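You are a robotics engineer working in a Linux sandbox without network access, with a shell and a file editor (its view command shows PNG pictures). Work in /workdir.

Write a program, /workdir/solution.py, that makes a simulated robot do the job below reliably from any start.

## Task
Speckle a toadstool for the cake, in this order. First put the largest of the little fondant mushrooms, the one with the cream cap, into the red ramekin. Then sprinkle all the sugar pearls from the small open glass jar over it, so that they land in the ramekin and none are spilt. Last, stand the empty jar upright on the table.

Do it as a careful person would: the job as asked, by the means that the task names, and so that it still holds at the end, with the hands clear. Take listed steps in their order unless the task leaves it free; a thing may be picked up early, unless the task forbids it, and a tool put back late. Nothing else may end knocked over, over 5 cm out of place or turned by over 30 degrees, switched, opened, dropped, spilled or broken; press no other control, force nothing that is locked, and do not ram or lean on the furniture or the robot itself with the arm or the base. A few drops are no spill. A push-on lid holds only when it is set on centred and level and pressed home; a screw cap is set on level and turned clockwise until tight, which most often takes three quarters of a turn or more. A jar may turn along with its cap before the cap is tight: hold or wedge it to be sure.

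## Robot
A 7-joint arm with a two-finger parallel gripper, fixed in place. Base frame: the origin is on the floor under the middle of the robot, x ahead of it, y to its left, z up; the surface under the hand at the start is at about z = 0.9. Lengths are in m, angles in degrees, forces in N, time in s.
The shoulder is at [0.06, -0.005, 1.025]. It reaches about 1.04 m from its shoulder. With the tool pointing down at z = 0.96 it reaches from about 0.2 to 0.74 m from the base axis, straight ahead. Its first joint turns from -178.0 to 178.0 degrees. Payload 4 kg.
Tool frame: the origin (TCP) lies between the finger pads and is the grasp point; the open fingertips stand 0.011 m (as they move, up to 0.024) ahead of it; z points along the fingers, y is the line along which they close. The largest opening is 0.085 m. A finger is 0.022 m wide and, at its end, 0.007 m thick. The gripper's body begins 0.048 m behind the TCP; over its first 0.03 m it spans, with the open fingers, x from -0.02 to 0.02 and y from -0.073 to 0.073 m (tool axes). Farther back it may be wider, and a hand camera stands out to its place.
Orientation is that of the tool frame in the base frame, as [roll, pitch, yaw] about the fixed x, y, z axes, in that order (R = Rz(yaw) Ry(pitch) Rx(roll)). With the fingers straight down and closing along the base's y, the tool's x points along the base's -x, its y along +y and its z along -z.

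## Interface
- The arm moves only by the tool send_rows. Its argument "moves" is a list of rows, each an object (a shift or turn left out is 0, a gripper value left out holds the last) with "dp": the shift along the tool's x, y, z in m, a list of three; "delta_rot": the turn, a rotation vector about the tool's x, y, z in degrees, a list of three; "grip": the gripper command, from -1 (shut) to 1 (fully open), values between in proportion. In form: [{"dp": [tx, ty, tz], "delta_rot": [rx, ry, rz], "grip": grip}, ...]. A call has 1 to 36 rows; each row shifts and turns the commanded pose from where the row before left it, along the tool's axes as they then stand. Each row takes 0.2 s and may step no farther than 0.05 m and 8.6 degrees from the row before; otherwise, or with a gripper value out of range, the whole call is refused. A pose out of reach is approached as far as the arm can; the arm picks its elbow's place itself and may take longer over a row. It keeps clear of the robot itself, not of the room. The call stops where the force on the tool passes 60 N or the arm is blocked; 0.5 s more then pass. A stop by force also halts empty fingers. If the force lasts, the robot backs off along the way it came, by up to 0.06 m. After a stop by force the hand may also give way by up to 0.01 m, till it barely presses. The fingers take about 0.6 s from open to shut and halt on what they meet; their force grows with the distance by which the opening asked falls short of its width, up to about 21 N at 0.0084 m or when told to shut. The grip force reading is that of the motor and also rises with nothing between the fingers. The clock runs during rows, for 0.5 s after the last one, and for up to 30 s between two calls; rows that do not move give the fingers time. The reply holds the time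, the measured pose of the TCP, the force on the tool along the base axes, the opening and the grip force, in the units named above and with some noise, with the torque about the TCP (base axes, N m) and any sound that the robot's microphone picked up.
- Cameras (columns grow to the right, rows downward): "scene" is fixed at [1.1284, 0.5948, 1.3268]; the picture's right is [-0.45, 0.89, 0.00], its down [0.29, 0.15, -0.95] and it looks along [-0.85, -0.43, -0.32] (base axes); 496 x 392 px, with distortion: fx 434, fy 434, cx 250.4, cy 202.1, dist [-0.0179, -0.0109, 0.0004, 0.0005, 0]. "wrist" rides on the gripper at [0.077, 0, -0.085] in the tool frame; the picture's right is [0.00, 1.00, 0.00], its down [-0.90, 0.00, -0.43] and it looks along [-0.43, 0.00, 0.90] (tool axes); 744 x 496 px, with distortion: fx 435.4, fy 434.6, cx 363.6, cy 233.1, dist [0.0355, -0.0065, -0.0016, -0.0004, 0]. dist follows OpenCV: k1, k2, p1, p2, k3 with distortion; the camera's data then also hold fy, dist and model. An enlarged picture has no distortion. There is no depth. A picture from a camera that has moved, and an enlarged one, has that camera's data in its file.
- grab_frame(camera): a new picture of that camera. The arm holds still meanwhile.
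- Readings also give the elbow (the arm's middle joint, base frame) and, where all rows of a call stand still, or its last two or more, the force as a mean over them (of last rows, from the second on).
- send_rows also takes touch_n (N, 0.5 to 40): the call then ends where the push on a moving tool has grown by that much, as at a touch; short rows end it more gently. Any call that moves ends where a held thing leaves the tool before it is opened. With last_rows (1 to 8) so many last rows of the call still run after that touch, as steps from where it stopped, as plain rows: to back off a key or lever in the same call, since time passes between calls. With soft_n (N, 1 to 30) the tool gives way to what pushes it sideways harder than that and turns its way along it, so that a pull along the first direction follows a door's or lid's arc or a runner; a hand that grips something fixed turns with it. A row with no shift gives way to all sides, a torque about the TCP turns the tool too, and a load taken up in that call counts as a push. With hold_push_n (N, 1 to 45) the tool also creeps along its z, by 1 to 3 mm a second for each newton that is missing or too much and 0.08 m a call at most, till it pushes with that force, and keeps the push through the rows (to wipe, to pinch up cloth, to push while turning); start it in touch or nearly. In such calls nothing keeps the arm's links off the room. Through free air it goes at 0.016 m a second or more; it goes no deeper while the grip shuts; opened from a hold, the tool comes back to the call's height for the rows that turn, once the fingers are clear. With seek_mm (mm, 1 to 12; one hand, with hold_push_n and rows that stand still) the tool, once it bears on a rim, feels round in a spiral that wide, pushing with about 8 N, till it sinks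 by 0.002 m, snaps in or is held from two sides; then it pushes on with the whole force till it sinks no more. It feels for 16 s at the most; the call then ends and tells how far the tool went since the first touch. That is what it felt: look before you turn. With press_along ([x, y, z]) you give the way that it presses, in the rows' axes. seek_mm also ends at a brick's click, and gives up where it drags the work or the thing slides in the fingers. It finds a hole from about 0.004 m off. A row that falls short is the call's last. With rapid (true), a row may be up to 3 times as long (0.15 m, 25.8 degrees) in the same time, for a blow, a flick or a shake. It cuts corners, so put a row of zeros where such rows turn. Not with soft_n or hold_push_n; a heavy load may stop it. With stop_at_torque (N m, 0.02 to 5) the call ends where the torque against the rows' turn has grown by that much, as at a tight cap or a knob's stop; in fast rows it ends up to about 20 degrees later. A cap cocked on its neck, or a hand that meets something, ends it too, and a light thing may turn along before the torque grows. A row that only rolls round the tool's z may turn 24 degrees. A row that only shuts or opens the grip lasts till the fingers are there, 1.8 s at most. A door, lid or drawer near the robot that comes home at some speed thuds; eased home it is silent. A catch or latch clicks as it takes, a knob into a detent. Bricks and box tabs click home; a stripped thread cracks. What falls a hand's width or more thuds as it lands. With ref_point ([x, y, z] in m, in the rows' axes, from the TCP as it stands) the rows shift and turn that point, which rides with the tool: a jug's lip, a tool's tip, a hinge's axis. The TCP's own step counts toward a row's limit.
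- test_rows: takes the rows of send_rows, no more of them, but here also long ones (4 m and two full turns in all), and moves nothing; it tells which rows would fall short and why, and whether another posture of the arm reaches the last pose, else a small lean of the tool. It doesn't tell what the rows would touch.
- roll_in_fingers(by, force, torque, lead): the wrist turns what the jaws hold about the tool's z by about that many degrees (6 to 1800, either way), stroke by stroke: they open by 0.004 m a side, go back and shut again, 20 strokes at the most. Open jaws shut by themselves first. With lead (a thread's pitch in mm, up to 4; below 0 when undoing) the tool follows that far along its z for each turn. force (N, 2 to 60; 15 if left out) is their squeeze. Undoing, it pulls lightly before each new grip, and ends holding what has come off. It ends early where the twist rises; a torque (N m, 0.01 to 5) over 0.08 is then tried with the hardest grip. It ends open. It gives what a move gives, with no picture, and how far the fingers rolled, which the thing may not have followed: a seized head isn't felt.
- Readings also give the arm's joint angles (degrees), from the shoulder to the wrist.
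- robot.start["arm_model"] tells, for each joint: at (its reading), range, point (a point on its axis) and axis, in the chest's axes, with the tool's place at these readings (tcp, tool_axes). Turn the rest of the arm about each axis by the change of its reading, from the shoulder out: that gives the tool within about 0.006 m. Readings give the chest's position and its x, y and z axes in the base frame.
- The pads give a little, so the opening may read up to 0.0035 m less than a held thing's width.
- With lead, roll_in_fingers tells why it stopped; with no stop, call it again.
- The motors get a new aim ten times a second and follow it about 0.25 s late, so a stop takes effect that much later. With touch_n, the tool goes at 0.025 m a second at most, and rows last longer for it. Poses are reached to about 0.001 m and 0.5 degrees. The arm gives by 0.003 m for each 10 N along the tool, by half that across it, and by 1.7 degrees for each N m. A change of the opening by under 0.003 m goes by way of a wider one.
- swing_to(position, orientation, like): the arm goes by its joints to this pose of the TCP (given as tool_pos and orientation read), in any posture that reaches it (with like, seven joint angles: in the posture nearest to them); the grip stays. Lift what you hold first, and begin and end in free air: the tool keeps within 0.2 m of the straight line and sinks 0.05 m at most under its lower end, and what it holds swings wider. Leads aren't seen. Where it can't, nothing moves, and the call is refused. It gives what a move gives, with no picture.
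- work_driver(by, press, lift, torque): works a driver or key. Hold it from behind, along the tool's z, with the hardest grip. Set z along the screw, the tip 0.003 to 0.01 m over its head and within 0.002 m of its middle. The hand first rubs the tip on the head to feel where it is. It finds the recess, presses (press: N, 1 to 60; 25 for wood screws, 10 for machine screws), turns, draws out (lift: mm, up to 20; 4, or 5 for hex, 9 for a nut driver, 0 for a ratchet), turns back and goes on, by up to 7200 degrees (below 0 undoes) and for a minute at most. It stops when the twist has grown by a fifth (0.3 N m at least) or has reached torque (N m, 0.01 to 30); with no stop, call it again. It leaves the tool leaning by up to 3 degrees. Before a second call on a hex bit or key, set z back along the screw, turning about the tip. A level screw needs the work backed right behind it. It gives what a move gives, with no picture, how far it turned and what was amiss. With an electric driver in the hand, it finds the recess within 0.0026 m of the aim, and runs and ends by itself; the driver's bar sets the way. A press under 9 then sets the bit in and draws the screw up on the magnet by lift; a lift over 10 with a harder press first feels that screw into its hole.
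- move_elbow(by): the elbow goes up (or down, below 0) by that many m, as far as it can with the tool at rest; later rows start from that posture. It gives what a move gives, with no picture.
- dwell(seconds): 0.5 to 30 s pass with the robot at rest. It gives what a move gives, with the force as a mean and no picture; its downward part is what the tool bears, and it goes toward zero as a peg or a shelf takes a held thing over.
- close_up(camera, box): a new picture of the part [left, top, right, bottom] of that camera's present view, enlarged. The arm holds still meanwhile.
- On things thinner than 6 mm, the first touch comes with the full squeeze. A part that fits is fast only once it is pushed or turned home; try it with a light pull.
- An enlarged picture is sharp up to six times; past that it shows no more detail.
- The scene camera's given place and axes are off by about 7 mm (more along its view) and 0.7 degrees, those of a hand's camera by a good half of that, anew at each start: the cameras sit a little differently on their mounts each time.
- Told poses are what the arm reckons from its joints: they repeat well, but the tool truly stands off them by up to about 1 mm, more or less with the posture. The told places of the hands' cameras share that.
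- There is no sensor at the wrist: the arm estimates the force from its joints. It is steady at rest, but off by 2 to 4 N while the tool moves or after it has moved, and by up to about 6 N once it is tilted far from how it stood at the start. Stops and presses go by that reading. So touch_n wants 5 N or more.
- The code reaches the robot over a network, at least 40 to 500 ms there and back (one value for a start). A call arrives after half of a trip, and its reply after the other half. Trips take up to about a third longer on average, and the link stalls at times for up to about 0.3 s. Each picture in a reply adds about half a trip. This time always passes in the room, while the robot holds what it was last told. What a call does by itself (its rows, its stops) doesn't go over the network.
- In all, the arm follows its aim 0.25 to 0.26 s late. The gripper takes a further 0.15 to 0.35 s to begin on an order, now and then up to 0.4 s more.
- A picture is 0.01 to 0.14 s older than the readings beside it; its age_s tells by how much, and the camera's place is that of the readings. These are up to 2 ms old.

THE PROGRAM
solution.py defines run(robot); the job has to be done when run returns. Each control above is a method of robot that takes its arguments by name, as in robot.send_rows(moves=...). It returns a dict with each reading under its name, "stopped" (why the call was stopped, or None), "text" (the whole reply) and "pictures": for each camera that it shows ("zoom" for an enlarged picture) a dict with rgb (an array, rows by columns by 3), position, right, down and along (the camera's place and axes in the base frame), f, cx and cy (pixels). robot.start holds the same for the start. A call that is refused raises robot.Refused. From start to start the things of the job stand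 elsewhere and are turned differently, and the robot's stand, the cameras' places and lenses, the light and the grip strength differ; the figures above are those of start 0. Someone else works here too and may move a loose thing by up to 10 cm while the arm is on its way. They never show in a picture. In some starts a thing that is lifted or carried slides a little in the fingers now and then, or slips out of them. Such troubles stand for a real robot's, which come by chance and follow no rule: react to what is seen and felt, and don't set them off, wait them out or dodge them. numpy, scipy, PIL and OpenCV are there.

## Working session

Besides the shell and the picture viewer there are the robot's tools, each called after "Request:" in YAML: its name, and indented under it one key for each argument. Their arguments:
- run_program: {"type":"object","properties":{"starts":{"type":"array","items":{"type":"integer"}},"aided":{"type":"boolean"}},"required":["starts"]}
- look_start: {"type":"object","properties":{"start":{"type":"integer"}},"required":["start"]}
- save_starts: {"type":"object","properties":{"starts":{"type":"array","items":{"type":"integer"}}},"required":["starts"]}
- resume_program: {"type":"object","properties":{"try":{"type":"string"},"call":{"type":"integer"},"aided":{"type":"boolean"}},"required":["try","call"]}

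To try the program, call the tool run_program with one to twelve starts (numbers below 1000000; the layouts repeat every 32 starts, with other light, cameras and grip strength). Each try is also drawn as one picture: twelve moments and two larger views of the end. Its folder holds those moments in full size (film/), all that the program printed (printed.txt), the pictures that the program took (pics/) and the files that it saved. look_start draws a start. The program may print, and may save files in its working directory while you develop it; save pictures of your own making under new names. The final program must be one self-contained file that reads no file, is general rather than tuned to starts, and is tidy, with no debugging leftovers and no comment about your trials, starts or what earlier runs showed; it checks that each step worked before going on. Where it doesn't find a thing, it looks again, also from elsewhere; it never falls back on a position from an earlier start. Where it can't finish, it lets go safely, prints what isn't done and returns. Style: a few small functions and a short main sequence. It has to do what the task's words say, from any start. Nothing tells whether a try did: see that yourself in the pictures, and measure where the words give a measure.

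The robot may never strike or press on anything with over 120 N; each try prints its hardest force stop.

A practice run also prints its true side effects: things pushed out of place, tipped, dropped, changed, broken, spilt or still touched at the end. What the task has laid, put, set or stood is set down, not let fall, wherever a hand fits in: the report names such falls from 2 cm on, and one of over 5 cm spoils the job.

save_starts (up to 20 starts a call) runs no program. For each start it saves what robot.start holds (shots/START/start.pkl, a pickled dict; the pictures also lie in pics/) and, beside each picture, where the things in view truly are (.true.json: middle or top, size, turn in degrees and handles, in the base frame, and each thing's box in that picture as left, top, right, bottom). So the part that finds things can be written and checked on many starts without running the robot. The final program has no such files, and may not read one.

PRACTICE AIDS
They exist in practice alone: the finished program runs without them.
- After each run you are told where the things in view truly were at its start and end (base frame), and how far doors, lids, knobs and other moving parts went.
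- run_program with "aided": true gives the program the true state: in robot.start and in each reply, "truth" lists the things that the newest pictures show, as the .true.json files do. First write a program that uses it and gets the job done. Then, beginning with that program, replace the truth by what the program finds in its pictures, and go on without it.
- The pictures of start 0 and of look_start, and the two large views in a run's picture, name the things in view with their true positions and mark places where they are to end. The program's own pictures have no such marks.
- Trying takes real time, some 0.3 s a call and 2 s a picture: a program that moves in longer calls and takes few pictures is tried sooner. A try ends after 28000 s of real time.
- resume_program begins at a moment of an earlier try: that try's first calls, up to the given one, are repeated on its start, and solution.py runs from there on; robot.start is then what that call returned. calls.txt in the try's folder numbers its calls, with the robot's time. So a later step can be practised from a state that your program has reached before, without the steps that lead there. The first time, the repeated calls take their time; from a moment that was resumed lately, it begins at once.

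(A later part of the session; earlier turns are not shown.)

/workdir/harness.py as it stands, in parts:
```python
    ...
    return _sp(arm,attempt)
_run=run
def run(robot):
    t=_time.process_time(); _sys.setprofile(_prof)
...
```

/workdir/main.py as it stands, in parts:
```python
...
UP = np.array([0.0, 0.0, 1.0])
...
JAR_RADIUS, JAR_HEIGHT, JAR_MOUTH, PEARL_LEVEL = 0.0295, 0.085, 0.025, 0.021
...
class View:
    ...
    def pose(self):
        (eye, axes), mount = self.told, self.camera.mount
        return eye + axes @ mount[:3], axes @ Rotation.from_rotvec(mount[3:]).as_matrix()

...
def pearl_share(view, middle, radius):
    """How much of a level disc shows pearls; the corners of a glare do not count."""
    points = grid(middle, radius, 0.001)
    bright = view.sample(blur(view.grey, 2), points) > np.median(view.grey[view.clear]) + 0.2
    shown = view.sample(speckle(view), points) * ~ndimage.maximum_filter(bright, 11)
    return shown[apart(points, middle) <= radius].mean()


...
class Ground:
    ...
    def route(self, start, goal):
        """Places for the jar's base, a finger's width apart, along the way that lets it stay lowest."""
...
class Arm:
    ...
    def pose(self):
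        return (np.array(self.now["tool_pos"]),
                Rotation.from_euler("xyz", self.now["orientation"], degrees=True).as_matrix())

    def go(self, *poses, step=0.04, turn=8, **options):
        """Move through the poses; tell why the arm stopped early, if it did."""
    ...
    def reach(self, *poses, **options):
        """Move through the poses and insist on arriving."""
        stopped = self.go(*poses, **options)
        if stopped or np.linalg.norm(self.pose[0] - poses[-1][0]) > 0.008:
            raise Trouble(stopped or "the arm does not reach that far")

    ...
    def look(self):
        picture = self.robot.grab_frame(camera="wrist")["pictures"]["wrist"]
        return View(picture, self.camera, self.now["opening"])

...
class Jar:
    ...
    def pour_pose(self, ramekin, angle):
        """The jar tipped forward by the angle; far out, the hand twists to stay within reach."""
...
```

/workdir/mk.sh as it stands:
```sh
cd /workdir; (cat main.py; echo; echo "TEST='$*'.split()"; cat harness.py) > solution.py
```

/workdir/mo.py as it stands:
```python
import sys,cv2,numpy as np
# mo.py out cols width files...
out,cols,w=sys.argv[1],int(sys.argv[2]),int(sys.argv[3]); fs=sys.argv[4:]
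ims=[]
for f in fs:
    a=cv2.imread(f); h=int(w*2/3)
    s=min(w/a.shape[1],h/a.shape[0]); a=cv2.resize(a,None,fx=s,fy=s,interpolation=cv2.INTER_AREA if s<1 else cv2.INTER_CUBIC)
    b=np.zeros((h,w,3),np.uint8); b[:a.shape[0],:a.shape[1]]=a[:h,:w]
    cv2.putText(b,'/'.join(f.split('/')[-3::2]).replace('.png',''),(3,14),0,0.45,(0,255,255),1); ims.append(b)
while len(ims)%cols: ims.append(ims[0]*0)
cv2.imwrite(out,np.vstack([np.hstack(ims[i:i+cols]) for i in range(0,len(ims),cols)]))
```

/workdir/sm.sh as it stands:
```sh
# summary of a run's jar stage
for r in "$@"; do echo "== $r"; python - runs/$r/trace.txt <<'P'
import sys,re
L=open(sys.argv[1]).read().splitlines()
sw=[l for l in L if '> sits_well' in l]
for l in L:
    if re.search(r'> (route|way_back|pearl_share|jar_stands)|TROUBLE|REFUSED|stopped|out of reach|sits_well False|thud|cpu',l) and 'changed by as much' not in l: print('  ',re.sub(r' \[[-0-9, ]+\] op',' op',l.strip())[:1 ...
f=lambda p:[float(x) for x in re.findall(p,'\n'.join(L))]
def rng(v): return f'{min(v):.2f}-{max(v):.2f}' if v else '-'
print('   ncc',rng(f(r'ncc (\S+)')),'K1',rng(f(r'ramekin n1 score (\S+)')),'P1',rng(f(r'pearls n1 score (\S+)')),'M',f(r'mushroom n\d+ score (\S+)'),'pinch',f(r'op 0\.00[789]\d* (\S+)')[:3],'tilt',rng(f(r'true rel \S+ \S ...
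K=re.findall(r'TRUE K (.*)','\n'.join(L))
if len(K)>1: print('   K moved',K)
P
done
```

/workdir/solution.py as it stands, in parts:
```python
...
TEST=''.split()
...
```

Request:
run_program:
  starts: [8,26,18,28,15,16,19,24]
  aided: true

```text
start 8: the program ran to its end; ended at 219 s after 144 calls; force stops 0; side effects: none; picture: runs/024_start8/film.png
truly, at the start (base frame, m): fondant mushroom middle [0.577, 0.027, 0.913], turned -150.0 degrees; ramekin middle [0.672, 0.252, 0.923], turned 147.0 degrees; open jar of sugar pearls middle [0.421, -0.078, 0.942], turned -48.0 degrees; work table top [0.58, 0.396, 0.9], turned 135.0 degrees; ganache lump middle [0.418, 0.125, 0.921], turned -173.0 degrees; chocolatey teaspoon middle [0.466, 0.115, 0.924], turned 119.0 degrees; white chocolate chunk middle [0.252, 0.109, 0.906], turned 147.0 degrees; paint plate middle [0.412, 0.194, 0.91], turned 135.0 degrees; fine paintbrush middle [0.561, -0.022, 0.904], turned -170.0 degrees; unpainted meringue drop middle [0.295, 0.263, 0.91], turned 131.0 degrees; fondant mushroom middle [0.615, 0.014, 0.907], turned 155.0 degrees; phone side button middle [0.537, -0.138, 0.905], slid to -0.0 (shut 0.0, open 0.001); fondant mushroom middle [0.631, 0.047, 0.908], turned -39.0 degrees; wide paintbrush middle [0.284, 0.283, 0.909], turned 63.0 degrees; white chocolate button middle [0.627, 0.071, 0.904], turned 135.0 degrees; unpainted meringue drop middle [0.311, 0.305, 0.909], turned 146.0 degrees
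truly, at the end (base frame, m): fondant mushroom middle [0.675, 0.248, 0.921], turned -152.0 degrees; ramekin middle [0.672, 0.252, 0.923], turned 147.0 degrees; open jar of sugar pearls middle [0.601, 0.152, 0.942], turned -39.0 degrees; work table top [0.58, 0.396, 0.9], turned 135.0 degrees; chocolatey teaspoon middle [0.466, 0.115, 0.924], turned 119.0 degrees; white chocolate button middle [0.652, 0.096, 0.904], turned 135.0 degrees; white chocolate button middle [0.627, 0.071, 0.904], turned 135.0 degrees; paint plate middle [0.412, 0.194, 0.91], turned 135.0 degrees; cling film scrap middle [0.709, 0.132, 0.903], its own corners [[0.751, 0.147, 0.906], [0.674, 0.161, 0.901], [0.669, 0.114, 0.907], [0.742, 0.101, 0.907]], 92% lying open; ganache lump middle [0.418, 0.125, 0.921], turned -173.0 degrees; white chocolate button middle [0.642, 0.068, 0.904], turned 135.0 degrees; fondant mushroom middle [0.631, 0.047, 0.908], turned -39.0 degrees; white chocolate button middle [0.659, 0.066, 0.904], turned 135.0 degrees; white chocolate button middle [0.673, 0.055, 0.904], turned 135.0 degrees; fondant mushroom middle [0.615, 0.014, 0.907], turned 155.0 degrees; white chocolate button middle [0.67, 0.034, 0.904], turned 135.0 degrees
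truly, parts that move: phone side button slides from 0 (shut) to 1 (open) mm: -0 at the start, -0 to -0 on the way, -0 at the end; blue plunger slides from 0 (shut) to 5 (open) mm: -0 at the start, -0 to -0 on the way, -0 at the end

start 26: the program ran to its end; ended at 193 s after 128 calls; force stops 0; side effects: none; picture: runs/024_start26/film.png
truly, at the start (base frame, m): fondant mushroom middle [0.542, -0.009, 0.913], turned -150.0 degrees; ramekin middle [0.651, 0.279, 0.923], turned -142.0 degrees; open jar of sugar pearls middle [0.528, 0.112, 0.942], turned -53.0 degrees; work table top [0.544, 0.361, 0.9], turned 135.0 degrees; unpainted meringue drop middle [0.225, 0.268, 0.912], turned 143.0 degrees; wide paintbrush middle [0.249, 0.247, 0.909], turned 63.0 degrees; unpainted meringue drop middle [0.257, 0.313, 0.909], turned 147.0 degrees; unpainted meringue drop middle [0.189, 0.297, 0.91], turned 137.0 degrees; unpainted meringue drop middle [0.276, 0.269, 0.909], turned 146.0 degrees; meringue stem middle [0.242, 0.321, 0.906], turned 139.0 degrees; pink painted meringue drop middle [0.182, 0.269, 0.912], turned 131.0 degrees; unpainted meringue drop middle [0.26, 0.228, 0.91], turned 131.0 degrees; unpainted meringue drop middle [0.244, 0.369, 0.912], turned 123.0 degrees; unpainted meringue drop middle [0.185, 0.328, 0.908], turned 130.0 degrees; unpainted meringue drop middle [0.278, 0.358, 0.908], turned 129.0 degrees; meringue stem middle [0.173, 0.24, 0.909], turned 141.0 degrees
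truly, at the end (base frame, m): fondant mushroom middle [0.653, 0.275, 0.921], turned -148.0 degrees; ramekin middle [0.651, 0.279, 0.923], turned -142.0 degrees; open jar of sugar pearls middle [0.609, 0.165, 0.942], turned -65.0 degrees; work table top [0.544, 0.361, 0.9], turned 135.0 degrees; chocolatey teaspoon middle [0.431, 0.079, 0.924], turned 119.0 degrees; cling film scrap middle [0.673, 0.096, 0.903], its own corners [[0.716, 0.112, 0.906], [0.639, 0.126, 0.901], [0.634, 0.078, 0.907], [0.707, 0.066, 0.907]], 92% lying open; white chocolate button middle [0.617, 0.061, 0.904], turned 135.0 degrees; paint plate middle [0.376, 0.159, 0.91], turned 135.0 degrees; white chocolate button middle [0.591, 0.035, 0.904], turned 135.0 degrees; ganache lump middle [0.382, 0.089, 0.921], turned -173.0 degrees; unpainted meringue drop middle [0.418, 0.397, 0.909], turned 144.0 degrees; white chocolate button middle [0.606, 0.032, 0.904], turned 135.0 degrees; unpainted meringue drop middle [0.38, 0.363, 0.909], turned 144.0 degrees; white chocolate button middle [0.623, 0.03, 0.904], turned 135.0 degrees; fondant mushroom middle [0.595, 0.012, 0.908], turned -39.0 degrees; white chocolate button middle [0.638, 0.02, 0.904], turned 135.0 degrees
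truly, parts that move: phone side button slides from 0 (shut) to 1 (open) mm: -0 at the start, -0 to -0 on the way, -0 at the end; blue plunger slides from 0 (shut) to 5 (open) mm: -0 at the start, -0 to -0 on the way, -0 at the end

start 18: the program ran to its end; ended at 218 s after 142 calls; force stops 0; side effects: none; picture: runs/024_start18/film.png
truly, at the start (base frame, m): fondant mushroom middle [0.542, 0.062, 0.913], turned -150.0 degrees; ramekin middle [0.698, 0.358, 0.923], turned -173.0 degrees; open jar of sugar pearls middle [0.332, 0.03, 0.942], turned -162.0 degrees; work table top [0.544, 0.431, 0.9], turned 135.0 degrees; ganache lump middle [0.382, 0.16, 0.921], turned -173.0 degrees; chocolatey teaspoon middle [0.431, 0.15, 0.924], turned 119.0 degrees; paint plate middle [0.376, 0.23, 0.91], turned 135.0 degrees; unpainted meringue drop middle [0.276, 0.34, 0.909], turned 146.0 degrees; wide paintbrush middle [0.249, 0.318, 0.909], turned 63.0 degrees; unpainted meringue mushroom cap middle [0.333, 0.405, 0.91], turned 137.0 degrees; unpainted meringue drop middle [0.225, 0.339, 0.912], turned 143.0 degrees; unpainted meringue drop middle [0.38, 0.434, 0.909], turned 144.0 degrees; white chocolate chunk middle [0.216, 0.144, 0.906], turned 147.0 degrees; meringue stem middle [0.347, 0.452, 0.908], turned 137.0 degrees; unpainted meringue drop middle [0.278, 0.429, 0.908], turned 129.0 degrees; meringue stem middle [0.173, 0.311, 0.909], turned 141.0 degrees
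truly, at the end (base frame, m): fondant mushroom middle [0.701, 0.355, 0.921], turned -146.0 degrees; ramekin middle [0.698, 0.358, 0.923], turned -173.0 degrees; open jar of sugar pearls middle [0.627, 0.258, 0.942], turned -176.0 degrees; work table top [0.544, 0.431, 0.9], turned 135.0 degrees; cling film scrap middle [0.673, 0.167, 0.903], its own corners [[0.716, 0.183, 0.906], [0.639, 0.197, 0.901], [0.634, 0.149, 0.907], [0.707, 0.136, 0.907]], 92% lying open; white chocolate button middle [0.617, 0.132, 0.904], turned 135.0 degrees; white chocolate button middle [0.606, 0.103, 0.904], turned 135.0 degrees; white chocolate button middle [0.623, 0.101, 0.904], turned 135.0 degrees; chocolatey teaspoon middle [0.431, 0.15, 0.924], turned 119.0 degrees; fondant mushroom middle [0.595, 0.083, 0.908], turned -39.0 degrees; paint plate middle [0.376, 0.23, 0.91], turned 135.0 degrees; blue plunger middle [0.642, 0.042, 0.931], slid to -0.0 (shut 0.0, open 0.005); ganache lump middle [0.382, 0.16, 0.921], turned -173.0 degrees; fondant mushroom middle [0.58, 0.049, 0.907], turned 155.0 degrees; flower plunger mould middle [0.642, 0.042, 0.913], turned 135.0 degrees; baking paper sheet middle [0.741, 0.079, 0.9], its own corners [[0.991, 0.098, 0.9], [0.76, 0.329, 0.904], [0.491, 0.06, 0.9], [0.722, -0.17, 0.9]], 100% lying open
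truly, parts that move: phone side button slides from 0 (shut) to 1 (open) mm: -0 at the start, -0 to -0 on the way, -0 at the end; blue plunger slides from 0 (shut) to 5 (open) mm: -0 at the start, -0 to -0 on the way, -0 at the end

start 28: the program ran to its end; ended at 218 s after 154 calls; force stops 0; side effects: none; picture: runs/024_start28/film.png
truly, at the start (base frame, m): fondant mushroom middle [0.511, 0.273, 0.913], turned 75.0 degrees; ramekin middle [0.691, -0.146, 0.923], turned 152.0 degrees; open jar of sugar pearls middle [0.703, 0.438, 0.942], turned -91.0 degrees; work table top [0.77, 0.01, 0.9], turned 0.0 degrees; silicone leaf mould middle [0.332, 0.115, 0.908]; blue plunger middle [0.426, 0.216, 0.931], slid to -0.0 (shut 0.0, open 0.005); baking paper sheet middle [0.382, 0.12, 0.9], its own corners [[0.219, -0.07, 0.9], [0.545, -0.07, 0.904], [0.545, 0.31, 0.9], [0.219, 0.31, 0.9]], 100% lying open; grey fondant lump middle [0.271, 0.034, 0.914], turned 0.0 degrees; flower plunger mould middle [0.426, 0.216, 0.913], turned 0.0 degrees; fondant acorn middle [0.331, 0.229, 0.906], turned 0.0 degrees; cling film scrap middle [0.492, 0.106, 0.903], its own corners [[0.473, 0.065, 0.906], [0.537, 0.109, 0.901], [0.507, 0.146, 0.907], [0.447, 0.104, 0.907]], 92% lying open; white chocolate button middle [0.463, 0.185, 0.904], turned 0.0 degrees; white chocolate button middle [0.451, 0.202, 0.904], turned 0.0 degrees; white chocolate button middle [0.481, 0.188, 0.904], turned 0.0 degrees; fondant mushroom middle [0.399, 0.263, 0.91], turned -156.0 degrees; white chocolate button middle [0.507, 0.171, 0.904], turned 0.0 degrees
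truly, at the end (base frame, m): fondant mushroom middle [0.688, -0.146, 0.921], turned -9.0 degrees; ramekin middle [0.691, -0.146, 0.923], turned 152.0 degrees; open jar of sugar pearls middle [0.755, -0.038, 0.942], turned -137.0 degrees; work table top [0.77, 0.01, 0.9], turned 0.0 degrees; cling film scrap middle [0.492, 0.106, 0.903], its own corners [[0.473, 0.065, 0.906], [0.537, 0.109, 0.901], [0.507, 0.146, 0.907], [0.447, 0.104, 0.907]], 92% lying open; white chocolate button middle [0.507, 0.171, 0.904], turned 0.0 degrees; baking paper sheet middle [0.382, 0.12, 0.9], its own corners [[0.219, -0.07, 0.9], [0.545, -0.07, 0.904], [0.545, 0.31, 0.9], [0.219, 0.31, 0.9]], 100% lying open; white chocolate button middle [0.481, 0.188, 0.904], turned 0.0 degrees; white chocolate button middle [0.463, 0.185, 0.904], turned 0.0 degrees; white chocolate button middle [0.494, 0.198, 0.904], turned 0.0 degrees; white chocolate button middle [0.507, 0.207, 0.904], turned 0.0 degrees; grey fondant lump middle [0.271, 0.034, 0.914], turned 0.0 degrees; silicone leaf mould middle [0.332, 0.115, 0.908]; white chocolate button middle [0.451, 0.202, 0.904], turned 0.0 degrees; fondant mushroom middle [0.487, 0.221, 0.908], turned -174.0 degrees; unpainted meringue drop middle [0.885, 0.073, 0.909], turned 9.0 degrees
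truly, parts that move: blue plunger slides from 0 (shut) to 5 (open) mm: -0 at the start, -0 to -0 on the way, -0 at the end; phone side button slides from 0 (shut) to 1 (open) mm: -0 at the start, -0 to -0 on the way, -0 at the end

start 15: the program ran to its end; ended at 266 s after 158 calls; force stops 0; side effects: none; picture: runs/024_start15/film.png
truly, at the start (base frame, m): fondant mushroom middle [0.577, 0.027, 0.913], turned -150.0 degrees; ramekin middle [0.653, 0.372, 0.923], turned 56.0 degrees; open jar of sugar pearls middle [0.329, 0.023, 0.942], turned 138.0 degrees; work table top [0.58, 0.396, 0.9], turned 135.0 degrees; phone side button middle [0.537, -0.138, 0.905], slid to -0.0 (shut 0.0, open 0.001); fine paintbrush middle [0.561, -0.022, 0.904], turned -170.0 degrees; ganache lump middle [0.418, 0.125, 0.921], turned -173.0 degrees; phone middle [0.581, -0.154, 0.905], turned 128.0 degrees; chocolatey teaspoon middle [0.466, 0.115, 0.924], turned 119.0 degrees; white chocolate chunk middle [0.252, 0.109, 0.906], turned 147.0 degrees; fondant mushroom middle [0.615, 0.014, 0.907], turned 155.0 degrees; paint plate middle [0.412, 0.194, 0.91], turned 135.0 degrees; fondant mushroom middle [0.663, -0.045, 0.91], turned -21.0 degrees; fondant mushroom middle [0.631, 0.047, 0.908], turned -39.0 degrees; icing lump middle [0.66, -0.17, 0.906], turned 74.0 degrees; blue plunger middle [0.677, 0.007, 0.931], slid to -0.0 (shut 0.0, open 0.005)
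truly, at the end (base frame, m): fondant mushroom middle [0.655, 0.367, 0.921], turned -144.0 degrees; ramekin middle [0.653, 0.372, 0.923], turned 56.0 degrees; open jar of sugar pearls middle [0.712, 0.265, 0.942], turned 112.0 degrees; work table top [0.58, 0.396, 0.9], turned 135.0 degrees; unpainted meringue drop middle [0.453, 0.433, 0.909], turned 144.0 degrees; unpainted meringue drop middle [0.415, 0.399, 0.909], turned 144.0 degrees; paint plate middle [0.412, 0.194, 0.91], turned 135.0 degrees; unpainted meringue mushroom cap middle [0.45, 0.473, 0.91], turned 133.0 degrees; unpainted meringue mushroom cap middle [0.368, 0.37, 0.91], turned 137.0 degrees; chocolatey teaspoon middle [0.466, 0.115, 0.924], turned 119.0 degrees; unpainted meringue mushroom cap middle [0.409, 0.449, 0.911], turned 139.0 degrees; meringue stem middle [0.382, 0.417, 0.908], turned 137.0 degrees; ganache lump middle [0.418, 0.125, 0.921], turned -173.0 degrees; cling film scrap middle [0.709, 0.132, 0.903], its own corners [[0.751, 0.147, 0.906], [0.674, 0.161, 0.901], [0.669, 0.114, 0.907], [0.742, 0.101, 0.907]], 92% lying open; white chocolate button middle [0.652, 0.096, 0.904], turned 135.0 degrees; unpainted meringue drop middle [0.401, 0.493, 0.91], turned 145.0 degrees
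truly, parts that move: phone side button slides from 0 (shut) to 1 (open) mm: -0 at the start, -0 to -0 on the way, -0 at the end; blue plunger slides from 0 (shut) to 5 (open) mm: -0 at the start, -0 to -0 on the way, -0 at the end
Not confirmed: the jar being quite empty.

start 16: the program ran to its end; ended at 264 s after 154 calls; force stops 0; side effects: none; picture: runs/024_start16/film.png
truly, at the start (base frame, m): fondant mushroom middle [0.577, 0.027, 0.913], turned -150.0 degrees; ramekin middle [0.6, 0.344, 0.923], turned 62.0 degrees; open jar of sugar pearls middle [0.383, 0.003, 0.942], turned -113.0 degrees; work table top [0.58, 0.396, 0.9], turned 135.0 degrees; unpainted meringue drop middle [0.311, 0.305, 0.909], turned 146.0 degrees; wide paintbrush middle [0.284, 0.283, 0.909], turned 63.0 degrees; unpainted meringue drop middle [0.295, 0.263, 0.91], turned 131.0 degrees; unpainted meringue mushroom cap middle [0.368, 0.37, 0.91], turned 137.0 degrees; unpainted meringue drop middle [0.293, 0.348, 0.909], turned 147.0 degrees; unpainted meringue drop middle [0.261, 0.304, 0.912], turned 143.0 degrees; paint plate middle [0.412, 0.194, 0.91], turned 135.0 degrees; meringue stem middle [0.277, 0.356, 0.906], turned 139.0 degrees; unpainted meringue drop middle [0.313, 0.394, 0.908], turned 129.0 degrees; unpainted meringue drop middle [0.415, 0.399, 0.909], turned 144.0 degrees; meringue stem middle [0.382, 0.417, 0.908], turned 137.0 degrees; unpainted meringue drop middle [0.28, 0.404, 0.912], turned 123.0 degrees
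truly, at the end (base frame, m): fondant mushroom middle [0.602, 0.34, 0.921], turned -140.0 degrees; ramekin middle [0.6, 0.344, 0.923], turned 62.0 degrees; open jar of sugar pearls middle [0.693, 0.268, 0.942], turned -126.0 degrees; work table top [0.58, 0.396, 0.9], turned 135.0 degrees; paint plate middle [0.412, 0.194, 0.91], turned 135.0 degrees; chocolatey teaspoon middle [0.466, 0.115, 0.924], turned 119.0 degrees; unpainted meringue drop middle [0.453, 0.433, 0.909], turned 144.0 degrees; unpainted meringue mushroom cap middle [0.368, 0.37, 0.91], turned 137.0 degrees; ganache lump middle [0.418, 0.125, 0.921], turned -173.0 degrees; unpainted meringue mushroom cap middle [0.409, 0.449, 0.911], turned 139.0 degrees; unpainted meringue mushroom cap middle [0.45, 0.473, 0.91], turned 133.0 degrees; wide paintbrush middle [0.284, 0.283, 0.909], turned 63.0 degrees; unpainted meringue mushroom cap middle [0.343, 0.442, 0.91], turned 125.0 degrees; unpainted meringue drop middle [0.401, 0.493, 0.91], turned 145.0 degrees; unpainted meringue drop middle [0.378, 0.488, 0.91], turned 143.0 degrees; white chocolate button middle [0.652, 0.096, 0.904], turned 135.0 degrees
truly, parts that move: phone side button slides from 0 (shut) to 1 (open) mm: -0 at the start, -0 to -0 on the way, -0 at the end; blue plunger slides from 0 (shut) to 5 (open) mm: -0 at the start, -0 to -0 on the way, -0 at the end

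start 19: the program ran to its end; ended at 243 s after 142 calls; force stops 0; side effects: none; picture: runs/024_start19/film.png
truly, at the start (base frame, m): fondant mushroom middle [0.542, 0.062, 0.913], turned -150.0 degrees; ramekin middle [0.576, 0.342, 0.923], turned 78.0 degrees; open jar of sugar pearls middle [0.346, 0.016, 0.942], turned -21.0 degrees; work table top [0.544, 0.431, 0.9], turned 135.0 degrees; unpainted meringue drop middle [0.26, 0.298, 0.91], turned 131.0 degrees; wide paintbrush middle [0.249, 0.318, 0.909], turned 63.0 degrees; unpainted meringue drop middle [0.276, 0.34, 0.909], turned 146.0 degrees; unpainted meringue drop middle [0.225, 0.339, 0.912], turned 143.0 degrees; paint plate middle [0.376, 0.23, 0.91], turned 135.0 degrees; ganache lump middle [0.382, 0.16, 0.921], turned -173.0 degrees; meringue stem middle [0.173, 0.311, 0.909], turned 141.0 degrees; pink painted meringue drop middle [0.182, 0.339, 0.912], turned 131.0 degrees; white chocolate chunk middle [0.216, 0.144, 0.906], turned 147.0 degrees; unpainted meringue drop middle [0.257, 0.384, 0.909], turned 147.0 degrees; chocolatey teaspoon middle [0.431, 0.15, 0.924], turned 119.0 degrees; unpainted meringue drop middle [0.189, 0.368, 0.91], turned 137.0 degrees
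truly, at the end (base frame, m): fondant mushroom middle [0.578, 0.337, 0.921], turned -143.0 degrees; ramekin middle [0.576, 0.342, 0.923], turned 78.0 degrees; open jar of sugar pearls middle [0.7, 0.324, 0.942], turned -40.0 degrees; work table top [0.544, 0.431, 0.9], turned 135.0 degrees; chocolatey teaspoon middle [0.431, 0.15, 0.924], turned 119.0 degrees; paint plate middle [0.376, 0.23, 0.91], turned 135.0 degrees; ganache lump middle [0.382, 0.16, 0.921], turned -173.0 degrees; unpainted meringue drop middle [0.38, 0.434, 0.909], turned 144.0 degrees; unpainted meringue mushroom cap middle [0.333, 0.405, 0.91], turned 137.0 degrees; unpainted meringue drop middle [0.418, 0.468, 0.909], turned 144.0 degrees; white chocolate button middle [0.617, 0.132, 0.904], turned 135.0 degrees; white chocolate button middle [0.591, 0.106, 0.904], turned 135.0 degrees; unpainted meringue drop middle [0.276, 0.34, 0.909], turned 146.0 degrees; white chocolate button middle [0.606, 0.103, 0.904], turned 135.0 degrees; meringue stem middle [0.347, 0.452, 0.908], turned 137.0 degrees; fondant mushroom middle [0.595, 0.083, 0.908], turned -39.0 degrees
truly, parts that move: phone side button slides from 0 (shut) to 1 (open) mm: -0 at the start, -0 to -0 on the way, -0 at the end; blue plunger slides from 0 (shut) to 5 (open) mm: -0 at the start, -0 to -0 on the way, -0 at the end

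start 24: the program ran to its end; ended at 213 s after 142 calls; force stops 0; side effects: none; picture: runs/024_start24/film.png
truly, at the start (base frame, m): fondant mushroom middle [0.471, -0.009, 0.913], turned -150.0 degrees; ramekin middle [0.472, 0.275, 0.923], turned 167.0 degrees; open jar of sugar pearls middle [0.295, -0.023, 0.942], turned 125.0 degrees; work table top [0.474, 0.361, 0.9], turned 135.0 degrees; chocolatey teaspoon middle [0.36, 0.079, 0.924], turned 119.0 degrees; ganache lump middle [0.312, 0.089, 0.921], turned -173.0 degrees; fine paintbrush middle [0.455, -0.057, 0.904], turned -170.0 degrees; paint plate middle [0.306, 0.159, 0.91], turned 135.0 degrees; fondant mushroom middle [0.525, 0.012, 0.908], turned -39.0 degrees; fondant mushroom middle [0.509, -0.021, 0.907], turned 155.0 degrees; white chocolate button middle [0.521, 0.035, 0.904], turned 135.0 degrees; blue plunger middle [0.571, -0.028, 0.931], slid to -0.0 (shut 0.0, open 0.005); white chocolate button middle [0.536, 0.032, 0.904], turned 135.0 degrees; white chocolate button middle [0.546, 0.061, 0.904], turned 135.0 degrees; white chocolate button middle [0.553, 0.03, 0.904], turned 135.0 degrees; white chocolate button middle [0.564, -0.001, 0.904], turned 135.0 degrees
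truly, at the end (base frame, m): fondant mushroom middle [0.476, 0.269, 0.921], turned -139.0 degrees; ramekin middle [0.472, 0.275, 0.923], turned 167.0 degrees; open jar of sugar pearls middle [0.57, 0.199, 0.942], turned 122.0 degrees; work table top [0.474, 0.361, 0.9], turned 135.0 degrees; paint plate middle [0.306, 0.159, 0.91], turned 135.0 degrees; chocolatey teaspoon middle [0.36, 0.079, 0.924], turned 119.0 degrees; ganache lump middle [0.312, 0.089, 0.921], turned -173.0 degrees; unpainted meringue drop middle [0.309, 0.363, 0.909], turned 144.0 degrees; unpainted meringue mushroom cap middle [0.262, 0.334, 0.91], turned 137.0 degrees; unpainted meringue drop middle [0.205, 0.269, 0.909], turned 146.0 degrees; unpainted meringue drop middle [0.347, 0.397, 0.909], turned 144.0 degrees; meringue stem middle [0.276, 0.381, 0.908], turned 137.0 degrees; wide paintbrush middle [0.178, 0.247, 0.909], turned 63.0 degrees; unpainted meringue mushroom cap middle [0.303, 0.414, 0.911], turned 139.0 degrees; unpainted meringue mushroom cap middle [0.344, 0.438, 0.91], turned 133.0 degrees; white chocolate button middle [0.546, 0.061, 0.904], turned 135.0 degrees
truly, parts that move: blue plunger slides from 0 (shut) to 5 (open) mm: -0 at the start, -0 to -0 on the way, -0 at the end; phone side button slides from 0 (shut) to 1 (open) mm: -0 at the start, -0 to -0 on the way, -0 at the end
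```

```bash
cd /workdir && sh sm.sh $(ls runs | grep ^024_); python - <<'P'
import cv2,glob,numpy as np
ims=[]
for f in sorted(glob.glob('runs/024_*/route.png')):
    im=cv2.imread(f); n=len(im); im=im[n//10:-n//10,n//10:-n//10]; im=cv2.resize(im[::-1],(400,400),interpolation=cv2.INTER_LINEAR)
    cv2.putText(im,f.split('/')[1],(3,14),0,0.5,(255,255,255),1); ims.append(im)
cv2.imwrite('/tmp/a.png',np.vstack([np.hstack(ims[:4]),np.hstack(ims[4:])]))
P
```

```text
== 024_start15
   > route . . . . . . . . . . . . . . . . . . 22 22 . . . . . . . . . . . . . . . . . . . . . . . . . . . . . . to [0.727 0.
   > route . . . . . . to [0.71  0.262 0.918]
   > pearl_share 0.0249
   > pearl_share 0.0215
   > jar_stands True 0.57
   > pearl_share 0.8128
   cpu 22.979127469
   ncc 0.94-1.00 K1 0.40-0.58 P1 0.85-0.87 M [0.69, 0.89, 0.46] pinch [3.2, 3.1, 3.0] tilt 0.00-1.00 rel -0.00-1.00
== 024_start16
   > route . . . . . . . . . . . . 22 22 19 . . . . . . . . . . . . . . . . . . . . . . . . . . . to [0.671 0.285 0.918]
   > sits_well False ncc 0.82 shift [ -0.3  -0.6 -16. ] true rel -2 -18 tilt 0
   > route 22 22 19 . . . . . . . . . . . . . . . . . . . . . . . . . . . to [0.671 0.285 0.918]
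   > route . . . to [0.692 0.265 0.918]
   > pearl_share 0.0024
   > jar_stands True 0.58
   > pearl_share 0.7882
   cpu 22.707632323
   ncc 0.82-1.00 K1 0.39-0.53 P1 0.85-0.86 M [0.68, 0.87, 0.47] pinch [4.7, 4.9, 4.8] tilt 0.00-1.00 rel -18.00-0.00
== 024_start18
   > route . . . . . . . . . . . . 19 22 22 22 . . . . . . . . . . . . . . . . . . . . . . . . . . . . 22 22 22 to [0.766 0.294 0.922
   > route 22 22 . . . . . . . . . . . . . to [0.628 0.256 0.918]
   > pearl_share 0.0021
   > jar_stands True 0.53
   > pearl_share 0.7408
   cpu 26.586078111
   ncc 0.94-0.99 K1 0.41-0.54 P1 0.85-0.87 M [0.72, 0.85, 0.64] pinch [4.7, 4.9, 5.3] tilt 0.00-1.00 rel -0.00-1.00
== 024_start19
   > route . . . . . . . . . . . . 19 22 19 . . . . . . . . . . . . . . . . . . . . . . . to [0.65  0.281 0.918]
   > route . . . . . . to [0.7   0.321 0.918]
   > pearl_share 0.0006
   > jar_stands True 0.61
   > pearl_share 0.8046
   cpu 21.428464746
   ncc 0.96-1.00 K1 0.41-0.56 P1 0.86-0.87 M [0.71, 0.89, 0.46] pinch [3.2, 3.6, 3.7] tilt 0.00-0.00 rel 1.00-2.00
== 024_start24
   > route . . . . . . . . . . 22 22 22 . . . . . . . . . . . . . . . . . . . . . . . . to [0.546 0.215 0.918]
   > route . . . . to [0.57  0.198 0.918]
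   > pearl_share 0.0055
   > jar_stands True 0.56
   > pearl_share 0.8083
   cpu 21.458491064
   ncc 0.83-1.00 K1 0.40-0.58 P1 0.86-0.87 M [0.69, 0.89, 0.5] pinch [3.7, 3.1, 3.9] tilt 1.00-1.00 rel -5.00-0.00
== 024_start26
   > route . . . . . . . . . . . . . . . . . . . . to [0.716 0.208 0.918]
   > route . . . . . . . . . . . . to [0.61  0.161 0.918]
   > pearl_share 0.0000
   > jar_stands True 0.55
   > pearl_share 0.7986
   cpu 22.506302482
   ncc 0.51-0.99 K1 0.39-0.69 P1 0.85-0.86 M [0.73, 0.9, 0.51] pinch [19.4, 1.6, 1.4] tilt 0.00-1.00 rel -1.00--0.00
== 024_start28
   > route . . . . . . . . . . . . . . . 22 22 19 . . . . . . . . . . . . . . . . . . . . . . . . . . . . . . . . . . . . 
   > route . . . . to [ 0.755 -0.038  0.918]
   > pearl_share 0.0009
   > jar_stands True 0.61
   > pearl_share 0.7545
   cpu 24.792967335
   ncc 0.93-0.99 K1 0.36-0.39 P1 0.84-0.85 M [0.73, 0.83, 0.55] pinch [3.0, 3.0, 3.4] tilt 0.00-1.00 rel -1.00--0.00
== 024_start8
   > route . . . . . . . . . . . . . . 22 22 22 . . . . . . . . . . . . . . . . . . . . . . . to [0.735 0.182 0.918]
   > route . . . . . . . . . . . . . . . to [0.6   0.153 0.918]
   > pearl_share 0.0006
   > jar_stands True 0.52
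   > pearl_share 0.8072
   cpu 22.083997773
   ncc 0.97-1.00 K1 0.42-0.62 P1 0.86-0.86 M [0.72, 0.89, 0.5] pinch [7.6, 3.5, 4.1] tilt 0.00-1.00 rel -1.00-1.00
```

View /tmp/a.png

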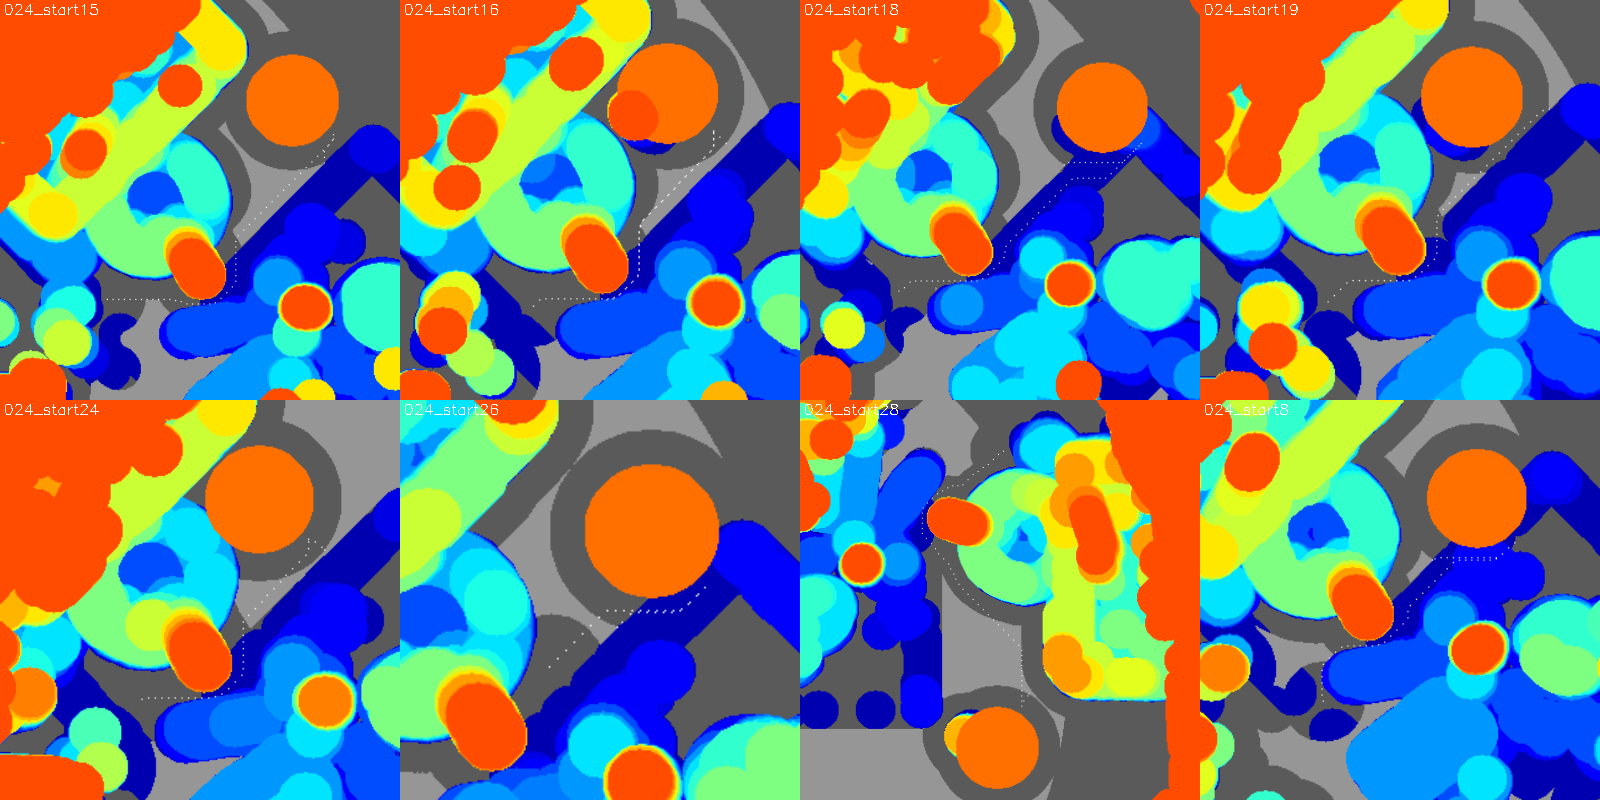

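```bash
cd /workdir && ls runs/024_start15/pics | grep png | tail -n 7 | tr '\n' ' '; F=$(ls runs/024_start15/pics/*_wrist.png | tail -n 6); python mo.py /tmp/a.png 3 600 $F
```

```text
159_wrist.png 162_wrist.png 169_wrist.png 173_wrist.png 181_wrist.png 186_wrist.png 189_wrist.png 
```

View /tmp/a.png

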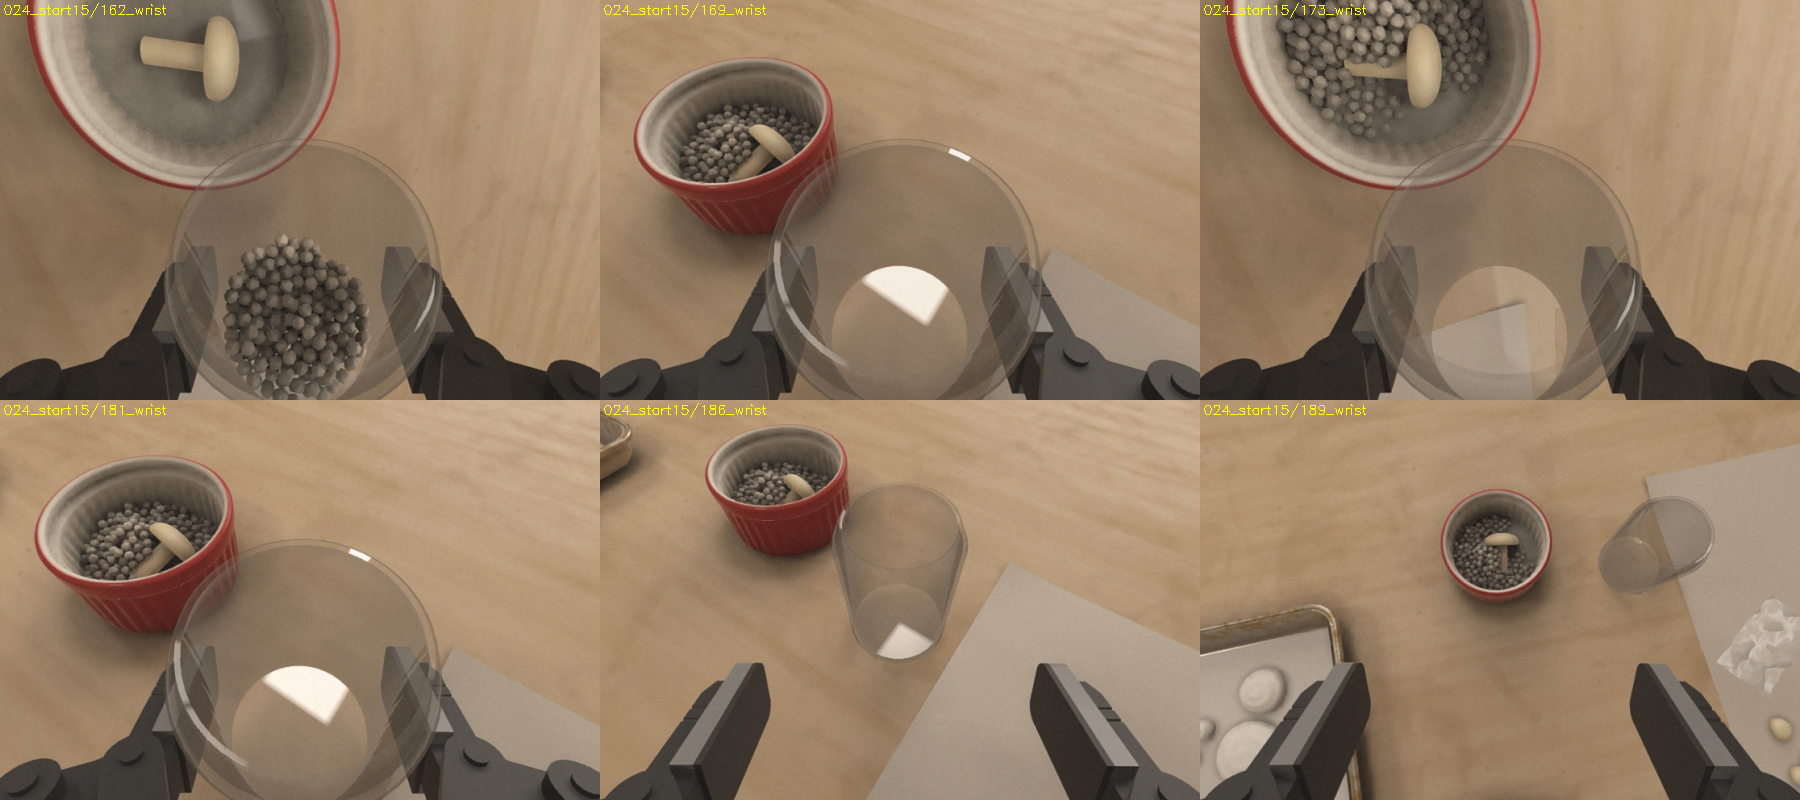

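```bash
cd /workdir && python - <<'P'
s=open('harness.py').read()
s=s.replace("_run=run\n",'''if 'weak' in TEST:
    def empty_jar(arm,jar,ramekin,onward):
        import pickle; out=[]
        for n,top in enumerate((110,113,115,117,119,121,126)):
            if n: arm.go(*[jar.pose(b) for b in onward[::-1]],step=0.02,turn=5)
            arm.reach(*[jar.pour_pose(ramekin,a) for a in (0,30,60,75,90)],step=0.015,turn=5)
            arm.reach(*[jar.pour_pose(ramekin,a) for a in (100,110,top)],step=0.01,turn=1.2)
            arm.go(*[jar.pour_pose(ramekin,a) for a in (110,90,60,30,0)],step=0.02,turn=7)
            arm.reach(*[jar.pose(b) for b in onward],step=0.02,turn=5)
            pearl_share(arm.look(),onward[-1]+0.005*UP,JAR_MOUTH)
_run=run
''')
open('harness.py','w').write(s)
P
sh mk.sh weak
```

```text
(no output)
```

Request:
run_program:
  starts: [15,24,19]
  aided: true

```text
start 15: the program ran to its end; ended at 354 s after 181 calls; force stops 0; side effects: none; picture: runs/025_start15/film.png
truly, at the start (base frame, m): fondant mushroom middle [0.577, 0.027, 0.913], turned -150.0 degrees; ramekin middle [0.653, 0.372, 0.923], turned 56.0 degrees; open jar of sugar pearls middle [0.329, 0.023, 0.942], turned 138.0 degrees; work table top [0.58, 0.396, 0.9], turned 135.0 degrees; phone side button middle [0.537, -0.138, 0.905], slid to -0.0 (shut 0.0, open 0.001); fine paintbrush middle [0.561, -0.022, 0.904], turned -170.0 degrees; ganache lump middle [0.418, 0.125, 0.921], turned -173.0 degrees; phone middle [0.581, -0.154, 0.905], turned 128.0 degrees; chocolatey teaspoon middle [0.466, 0.115, 0.924], turned 119.0 degrees; white chocolate chunk middle [0.252, 0.109, 0.906], turned 147.0 degrees; fondant mushroom middle [0.615,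 0.014, 0.907], turned 155.0 degrees; paint plate middle [0.412, 0.194, 0.91], turned 135.0 degrees; fondant mushroom middle [0.663, -0.045, 0.91], turned -21.0 degrees; fondant mushroom middle [0.631, 0.047, 0.908], turned -39.0 degrees; icing lump middle [0.66, -0.17, 0.906], turned 74.0 degrees; blue plunger middle [0.677, 0.007, 0.931], slid to -0.0 (shut 0.0, open 0.005)
truly, at the end (base frame, m): fondant mushroom middle [0.656, 0.367, 0.921], turned -141.0 degrees; ramekin middle [0.653, 0.372, 0.923], turned 56.0 degrees; open jar of sugar pearls middle [0.71, 0.265, 0.942], turned 112.0 degrees; work table top [0.58, 0.396, 0.9], turned 135.0 degrees; unpainted meringue drop middle [0.453, 0.433, 0.909], turned 144.0 degrees; unpainted meringue drop middle [0.415, 0.399, 0.909], turned 144.0 degrees; paint plate middle [0.412, 0.194, 0.91], turned 135.0 degrees; unpainted meringue mushroom cap middle [0.45, 0.473, 0.91], turned 133.0 degrees; unpainted meringue mushroom cap middle [0.368, 0.37, 0.91], turned 137.0 degrees; chocolatey teaspoon middle [0.466, 0.115, 0.924], turned 119.0 degrees; unpainted meringue mushroom cap middle [0.409, 0.449, 0.911], turned 139.0 degrees; meringue stem middle [0.382, 0.417, 0.908], turned 137.0 degrees; ganache lump middle [0.418, 0.125, 0.921], turned -173.0 degrees; cling film scrap middle [0.709, 0.132, 0.903], its own corners [[0.751, 0.147, 0.906], [0.674, 0.161, 0.901], [0.669, 0.114, 0.907], [0.742, 0.101, 0.907]], 92% lying open; unpainted meringue drop middle [0.401, 0.493, 0.91], turned 145.0 degrees; white chocolate button middle [0.652, 0.096, 0.904], turned 135.0 degrees
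truly, parts that move: phone side button slides from 0 (shut) to 1 (open) mm: -0 at the start, -0 to -0 on the way, -0 at the end; blue plunger slides from 0 (shut) to 5 (open) mm: -0 at the start, -0 to -0 on the way, -0 at the end

start 24: the program ran to its end; ended at 321 s after 175 calls; force stops 0; side effects: none; picture: runs/025_start24/film.png
truly, at the start (base frame, m): fondant mushroom middle [0.471, -0.009, 0.913], turned -150.0 degrees; ramekin middle [0.472, 0.275, 0.923], turned 167.0 degrees; open jar of sugar pearls middle [0.295, -0.023, 0.942], turned 125.0 degrees; work table top [0.474, 0.361, 0.9], turned 135.0 degrees; chocolatey teaspoon middle [0.36, 0.079, 0.924], turned 119.0 degrees; ganache lump middle [0.312, 0.089, 0.921], turned -173.0 degrees; fine paintbrush middle [0.455, -0.057, 0.904], turned -170.0 degrees; paint plate middle [0.306, 0.159, 0.91], turned 135.0 degrees; fondant mushroom middle [0.525, 0.012, 0.908], turned -39.0 degrees; fondant mushroom middle [0.509, -0.021, 0.907], turned 155.0 degrees; white chocolate button middle [0.521, 0.035, 0.904], turned 135.0 degrees; blue plunger middle [0.571, -0.028, 0.931], slid to -0.0 (shut 0.0, open 0.005); white chocolate button middle [0.536, 0.032, 0.904], turned 135.0 degrees; white chocolate button middle [0.546, 0.061, 0.904], turned 135.0 degrees; white chocolate button middle [0.553, 0.03, 0.904], turned 135.0 degrees; white chocolate button middle [0.564, -0.001, 0.904], turned 135.0 degrees
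truly, at the end (base frame, m): fondant mushroom middle [0.474, 0.27, 0.921], turned -142.0 degrees; ramekin middle [0.472, 0.275, 0.923], turned 167.0 degrees; open jar of sugar pearls middle [0.568, 0.214, 0.942], turned 122.0 degrees; work table top [0.474, 0.361, 0.9], turned 135.0 degrees; paint plate middle [0.306, 0.159, 0.91], turned 135.0 degrees; chocolatey teaspoon middle [0.36, 0.079, 0.924], turned 119.0 degrees; ganache lump middle [0.312, 0.089, 0.921], turned -173.0 degrees; unpainted meringue drop middle [0.309, 0.363, 0.909], turned 144.0 degrees; unpainted meringue mushroom cap middle [0.262, 0.334, 0.91], turned 137.0 degrees; unpainted meringue drop middle [0.205, 0.269, 0.909], turned 146.0 degrees; unpainted meringue drop middle [0.347, 0.397, 0.909], turned 144.0 degrees; meringue stem middle [0.276, 0.381, 0.908], turned 137.0 degrees; wide paintbrush middle [0.178, 0.247, 0.909], turned 63.0 degrees; unpainted meringue mushroom cap middle [0.303, 0.414, 0.911], turned 139.0 degrees; unpainted meringue mushroom cap middle [0.344, 0.438, 0.91], turned 133.0 degrees; white chocolate button middle [0.546, 0.061, 0.904], turned 135.0 degrees
truly, parts that move: blue plunger slides from 0 (shut) to 5 (open) mm: -0 at the start, -0 to -0 on the way, -0 at the end; phone side button slides from 0 (shut) to 1 (open) mm: -0 at the start, -0 to -0 on the way, -0 at the end

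start 19: the program ran to its end; ended at 367 s after 175 calls; force stops 0; side effects: none; picture: runs/025_start19/film.png
truly, at the start (base frame, m): fondant mushroom middle [0.542, 0.062, 0.913], turned -150.0 degrees; ramekin middle [0.576, 0.342, 0.923], turned 78.0 degrees; open jar of sugar pearls middle [0.346, 0.016, 0.942], turned -21.0 degrees; work table top [0.544, 0.431, 0.9], turned 135.0 degrees; unpainted meringue drop middle [0.26, 0.298, 0.91], turned 131.0 degrees; wide paintbrush middle [0.249, 0.318, 0.909], turned 63.0 degrees; unpainted meringue drop middle [0.276, 0.34, 0.909], turned 146.0 degrees; unpainted meringue drop middle [0.225, 0.339, 0.912], turned 143.0 degrees; paint plate middle [0.376, 0.23, 0.91], turned 135.0 degrees; ganache lump middle [0.382, 0.16, 0.921], turned -173.0 degrees; meringue stem middle [0.173, 0.311, 0.909], turned 141.0 degrees; pink painted meringue drop middle [0.182, 0.339, 0.912], turned 131.0 degrees; white chocolate chunk middle [0.216, 0.144, 0.906], turned 147.0 degrees; unpainted meringue drop middle [0.257, 0.384, 0.909], turned 147.0 degrees; chocolatey teaspoon middle [0.431, 0.15, 0.924], turned 119.0 degrees; unpainted meringue drop middle [0.189, 0.368, 0.91], turned 137.0 degrees
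truly, at the end (base frame, m): fondant mushroom middle [0.579, 0.338, 0.921], turned -143.0 degrees; ramekin middle [0.576, 0.342, 0.923], turned 78.0 degrees; open jar of sugar pearls middle [0.699, 0.325, 0.942], turned -41.0 degrees; work table top [0.544, 0.431, 0.9], turned 135.0 degrees; chocolatey teaspoon middle [0.431, 0.15, 0.924], turned 119.0 degrees; paint plate middle [0.376, 0.23, 0.91], turned 135.0 degrees; ganache lump middle [0.382, 0.16, 0.921], turned -173.0 degrees; unpainted meringue drop middle [0.38, 0.434, 0.909], turned 144.0 degrees; unpainted meringue mushroom cap middle [0.333, 0.405, 0.91], turned 137.0 degrees; unpainted meringue drop middle [0.418, 0.468, 0.909], turned 144.0 degrees; white chocolate button middle [0.617, 0.132, 0.904], turned 135.0 degrees; white chocolate button middle [0.591, 0.106, 0.904], turned 135.0 degrees; unpainted meringue drop middle [0.276, 0.34, 0.909], turned 146.0 degrees; white chocolate button middle [0.606, 0.103, 0.904], turned 135.0 degrees; meringue stem middle [0.347, 0.452, 0.908], turned 137.0 degrees; fondant mushroom middle [0.595, 0.083, 0.908], turned -39.0 degrees
truly, parts that move: phone side button slides from 0 (shut) to 1 (open) mm: -0 at the start, -0 to -0 on the way, -0 at the end; blue plunger slides from 0 (shut) to 5 (open) mm: -0 at the start, -0 to -0 on the way, -0 at the end
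```

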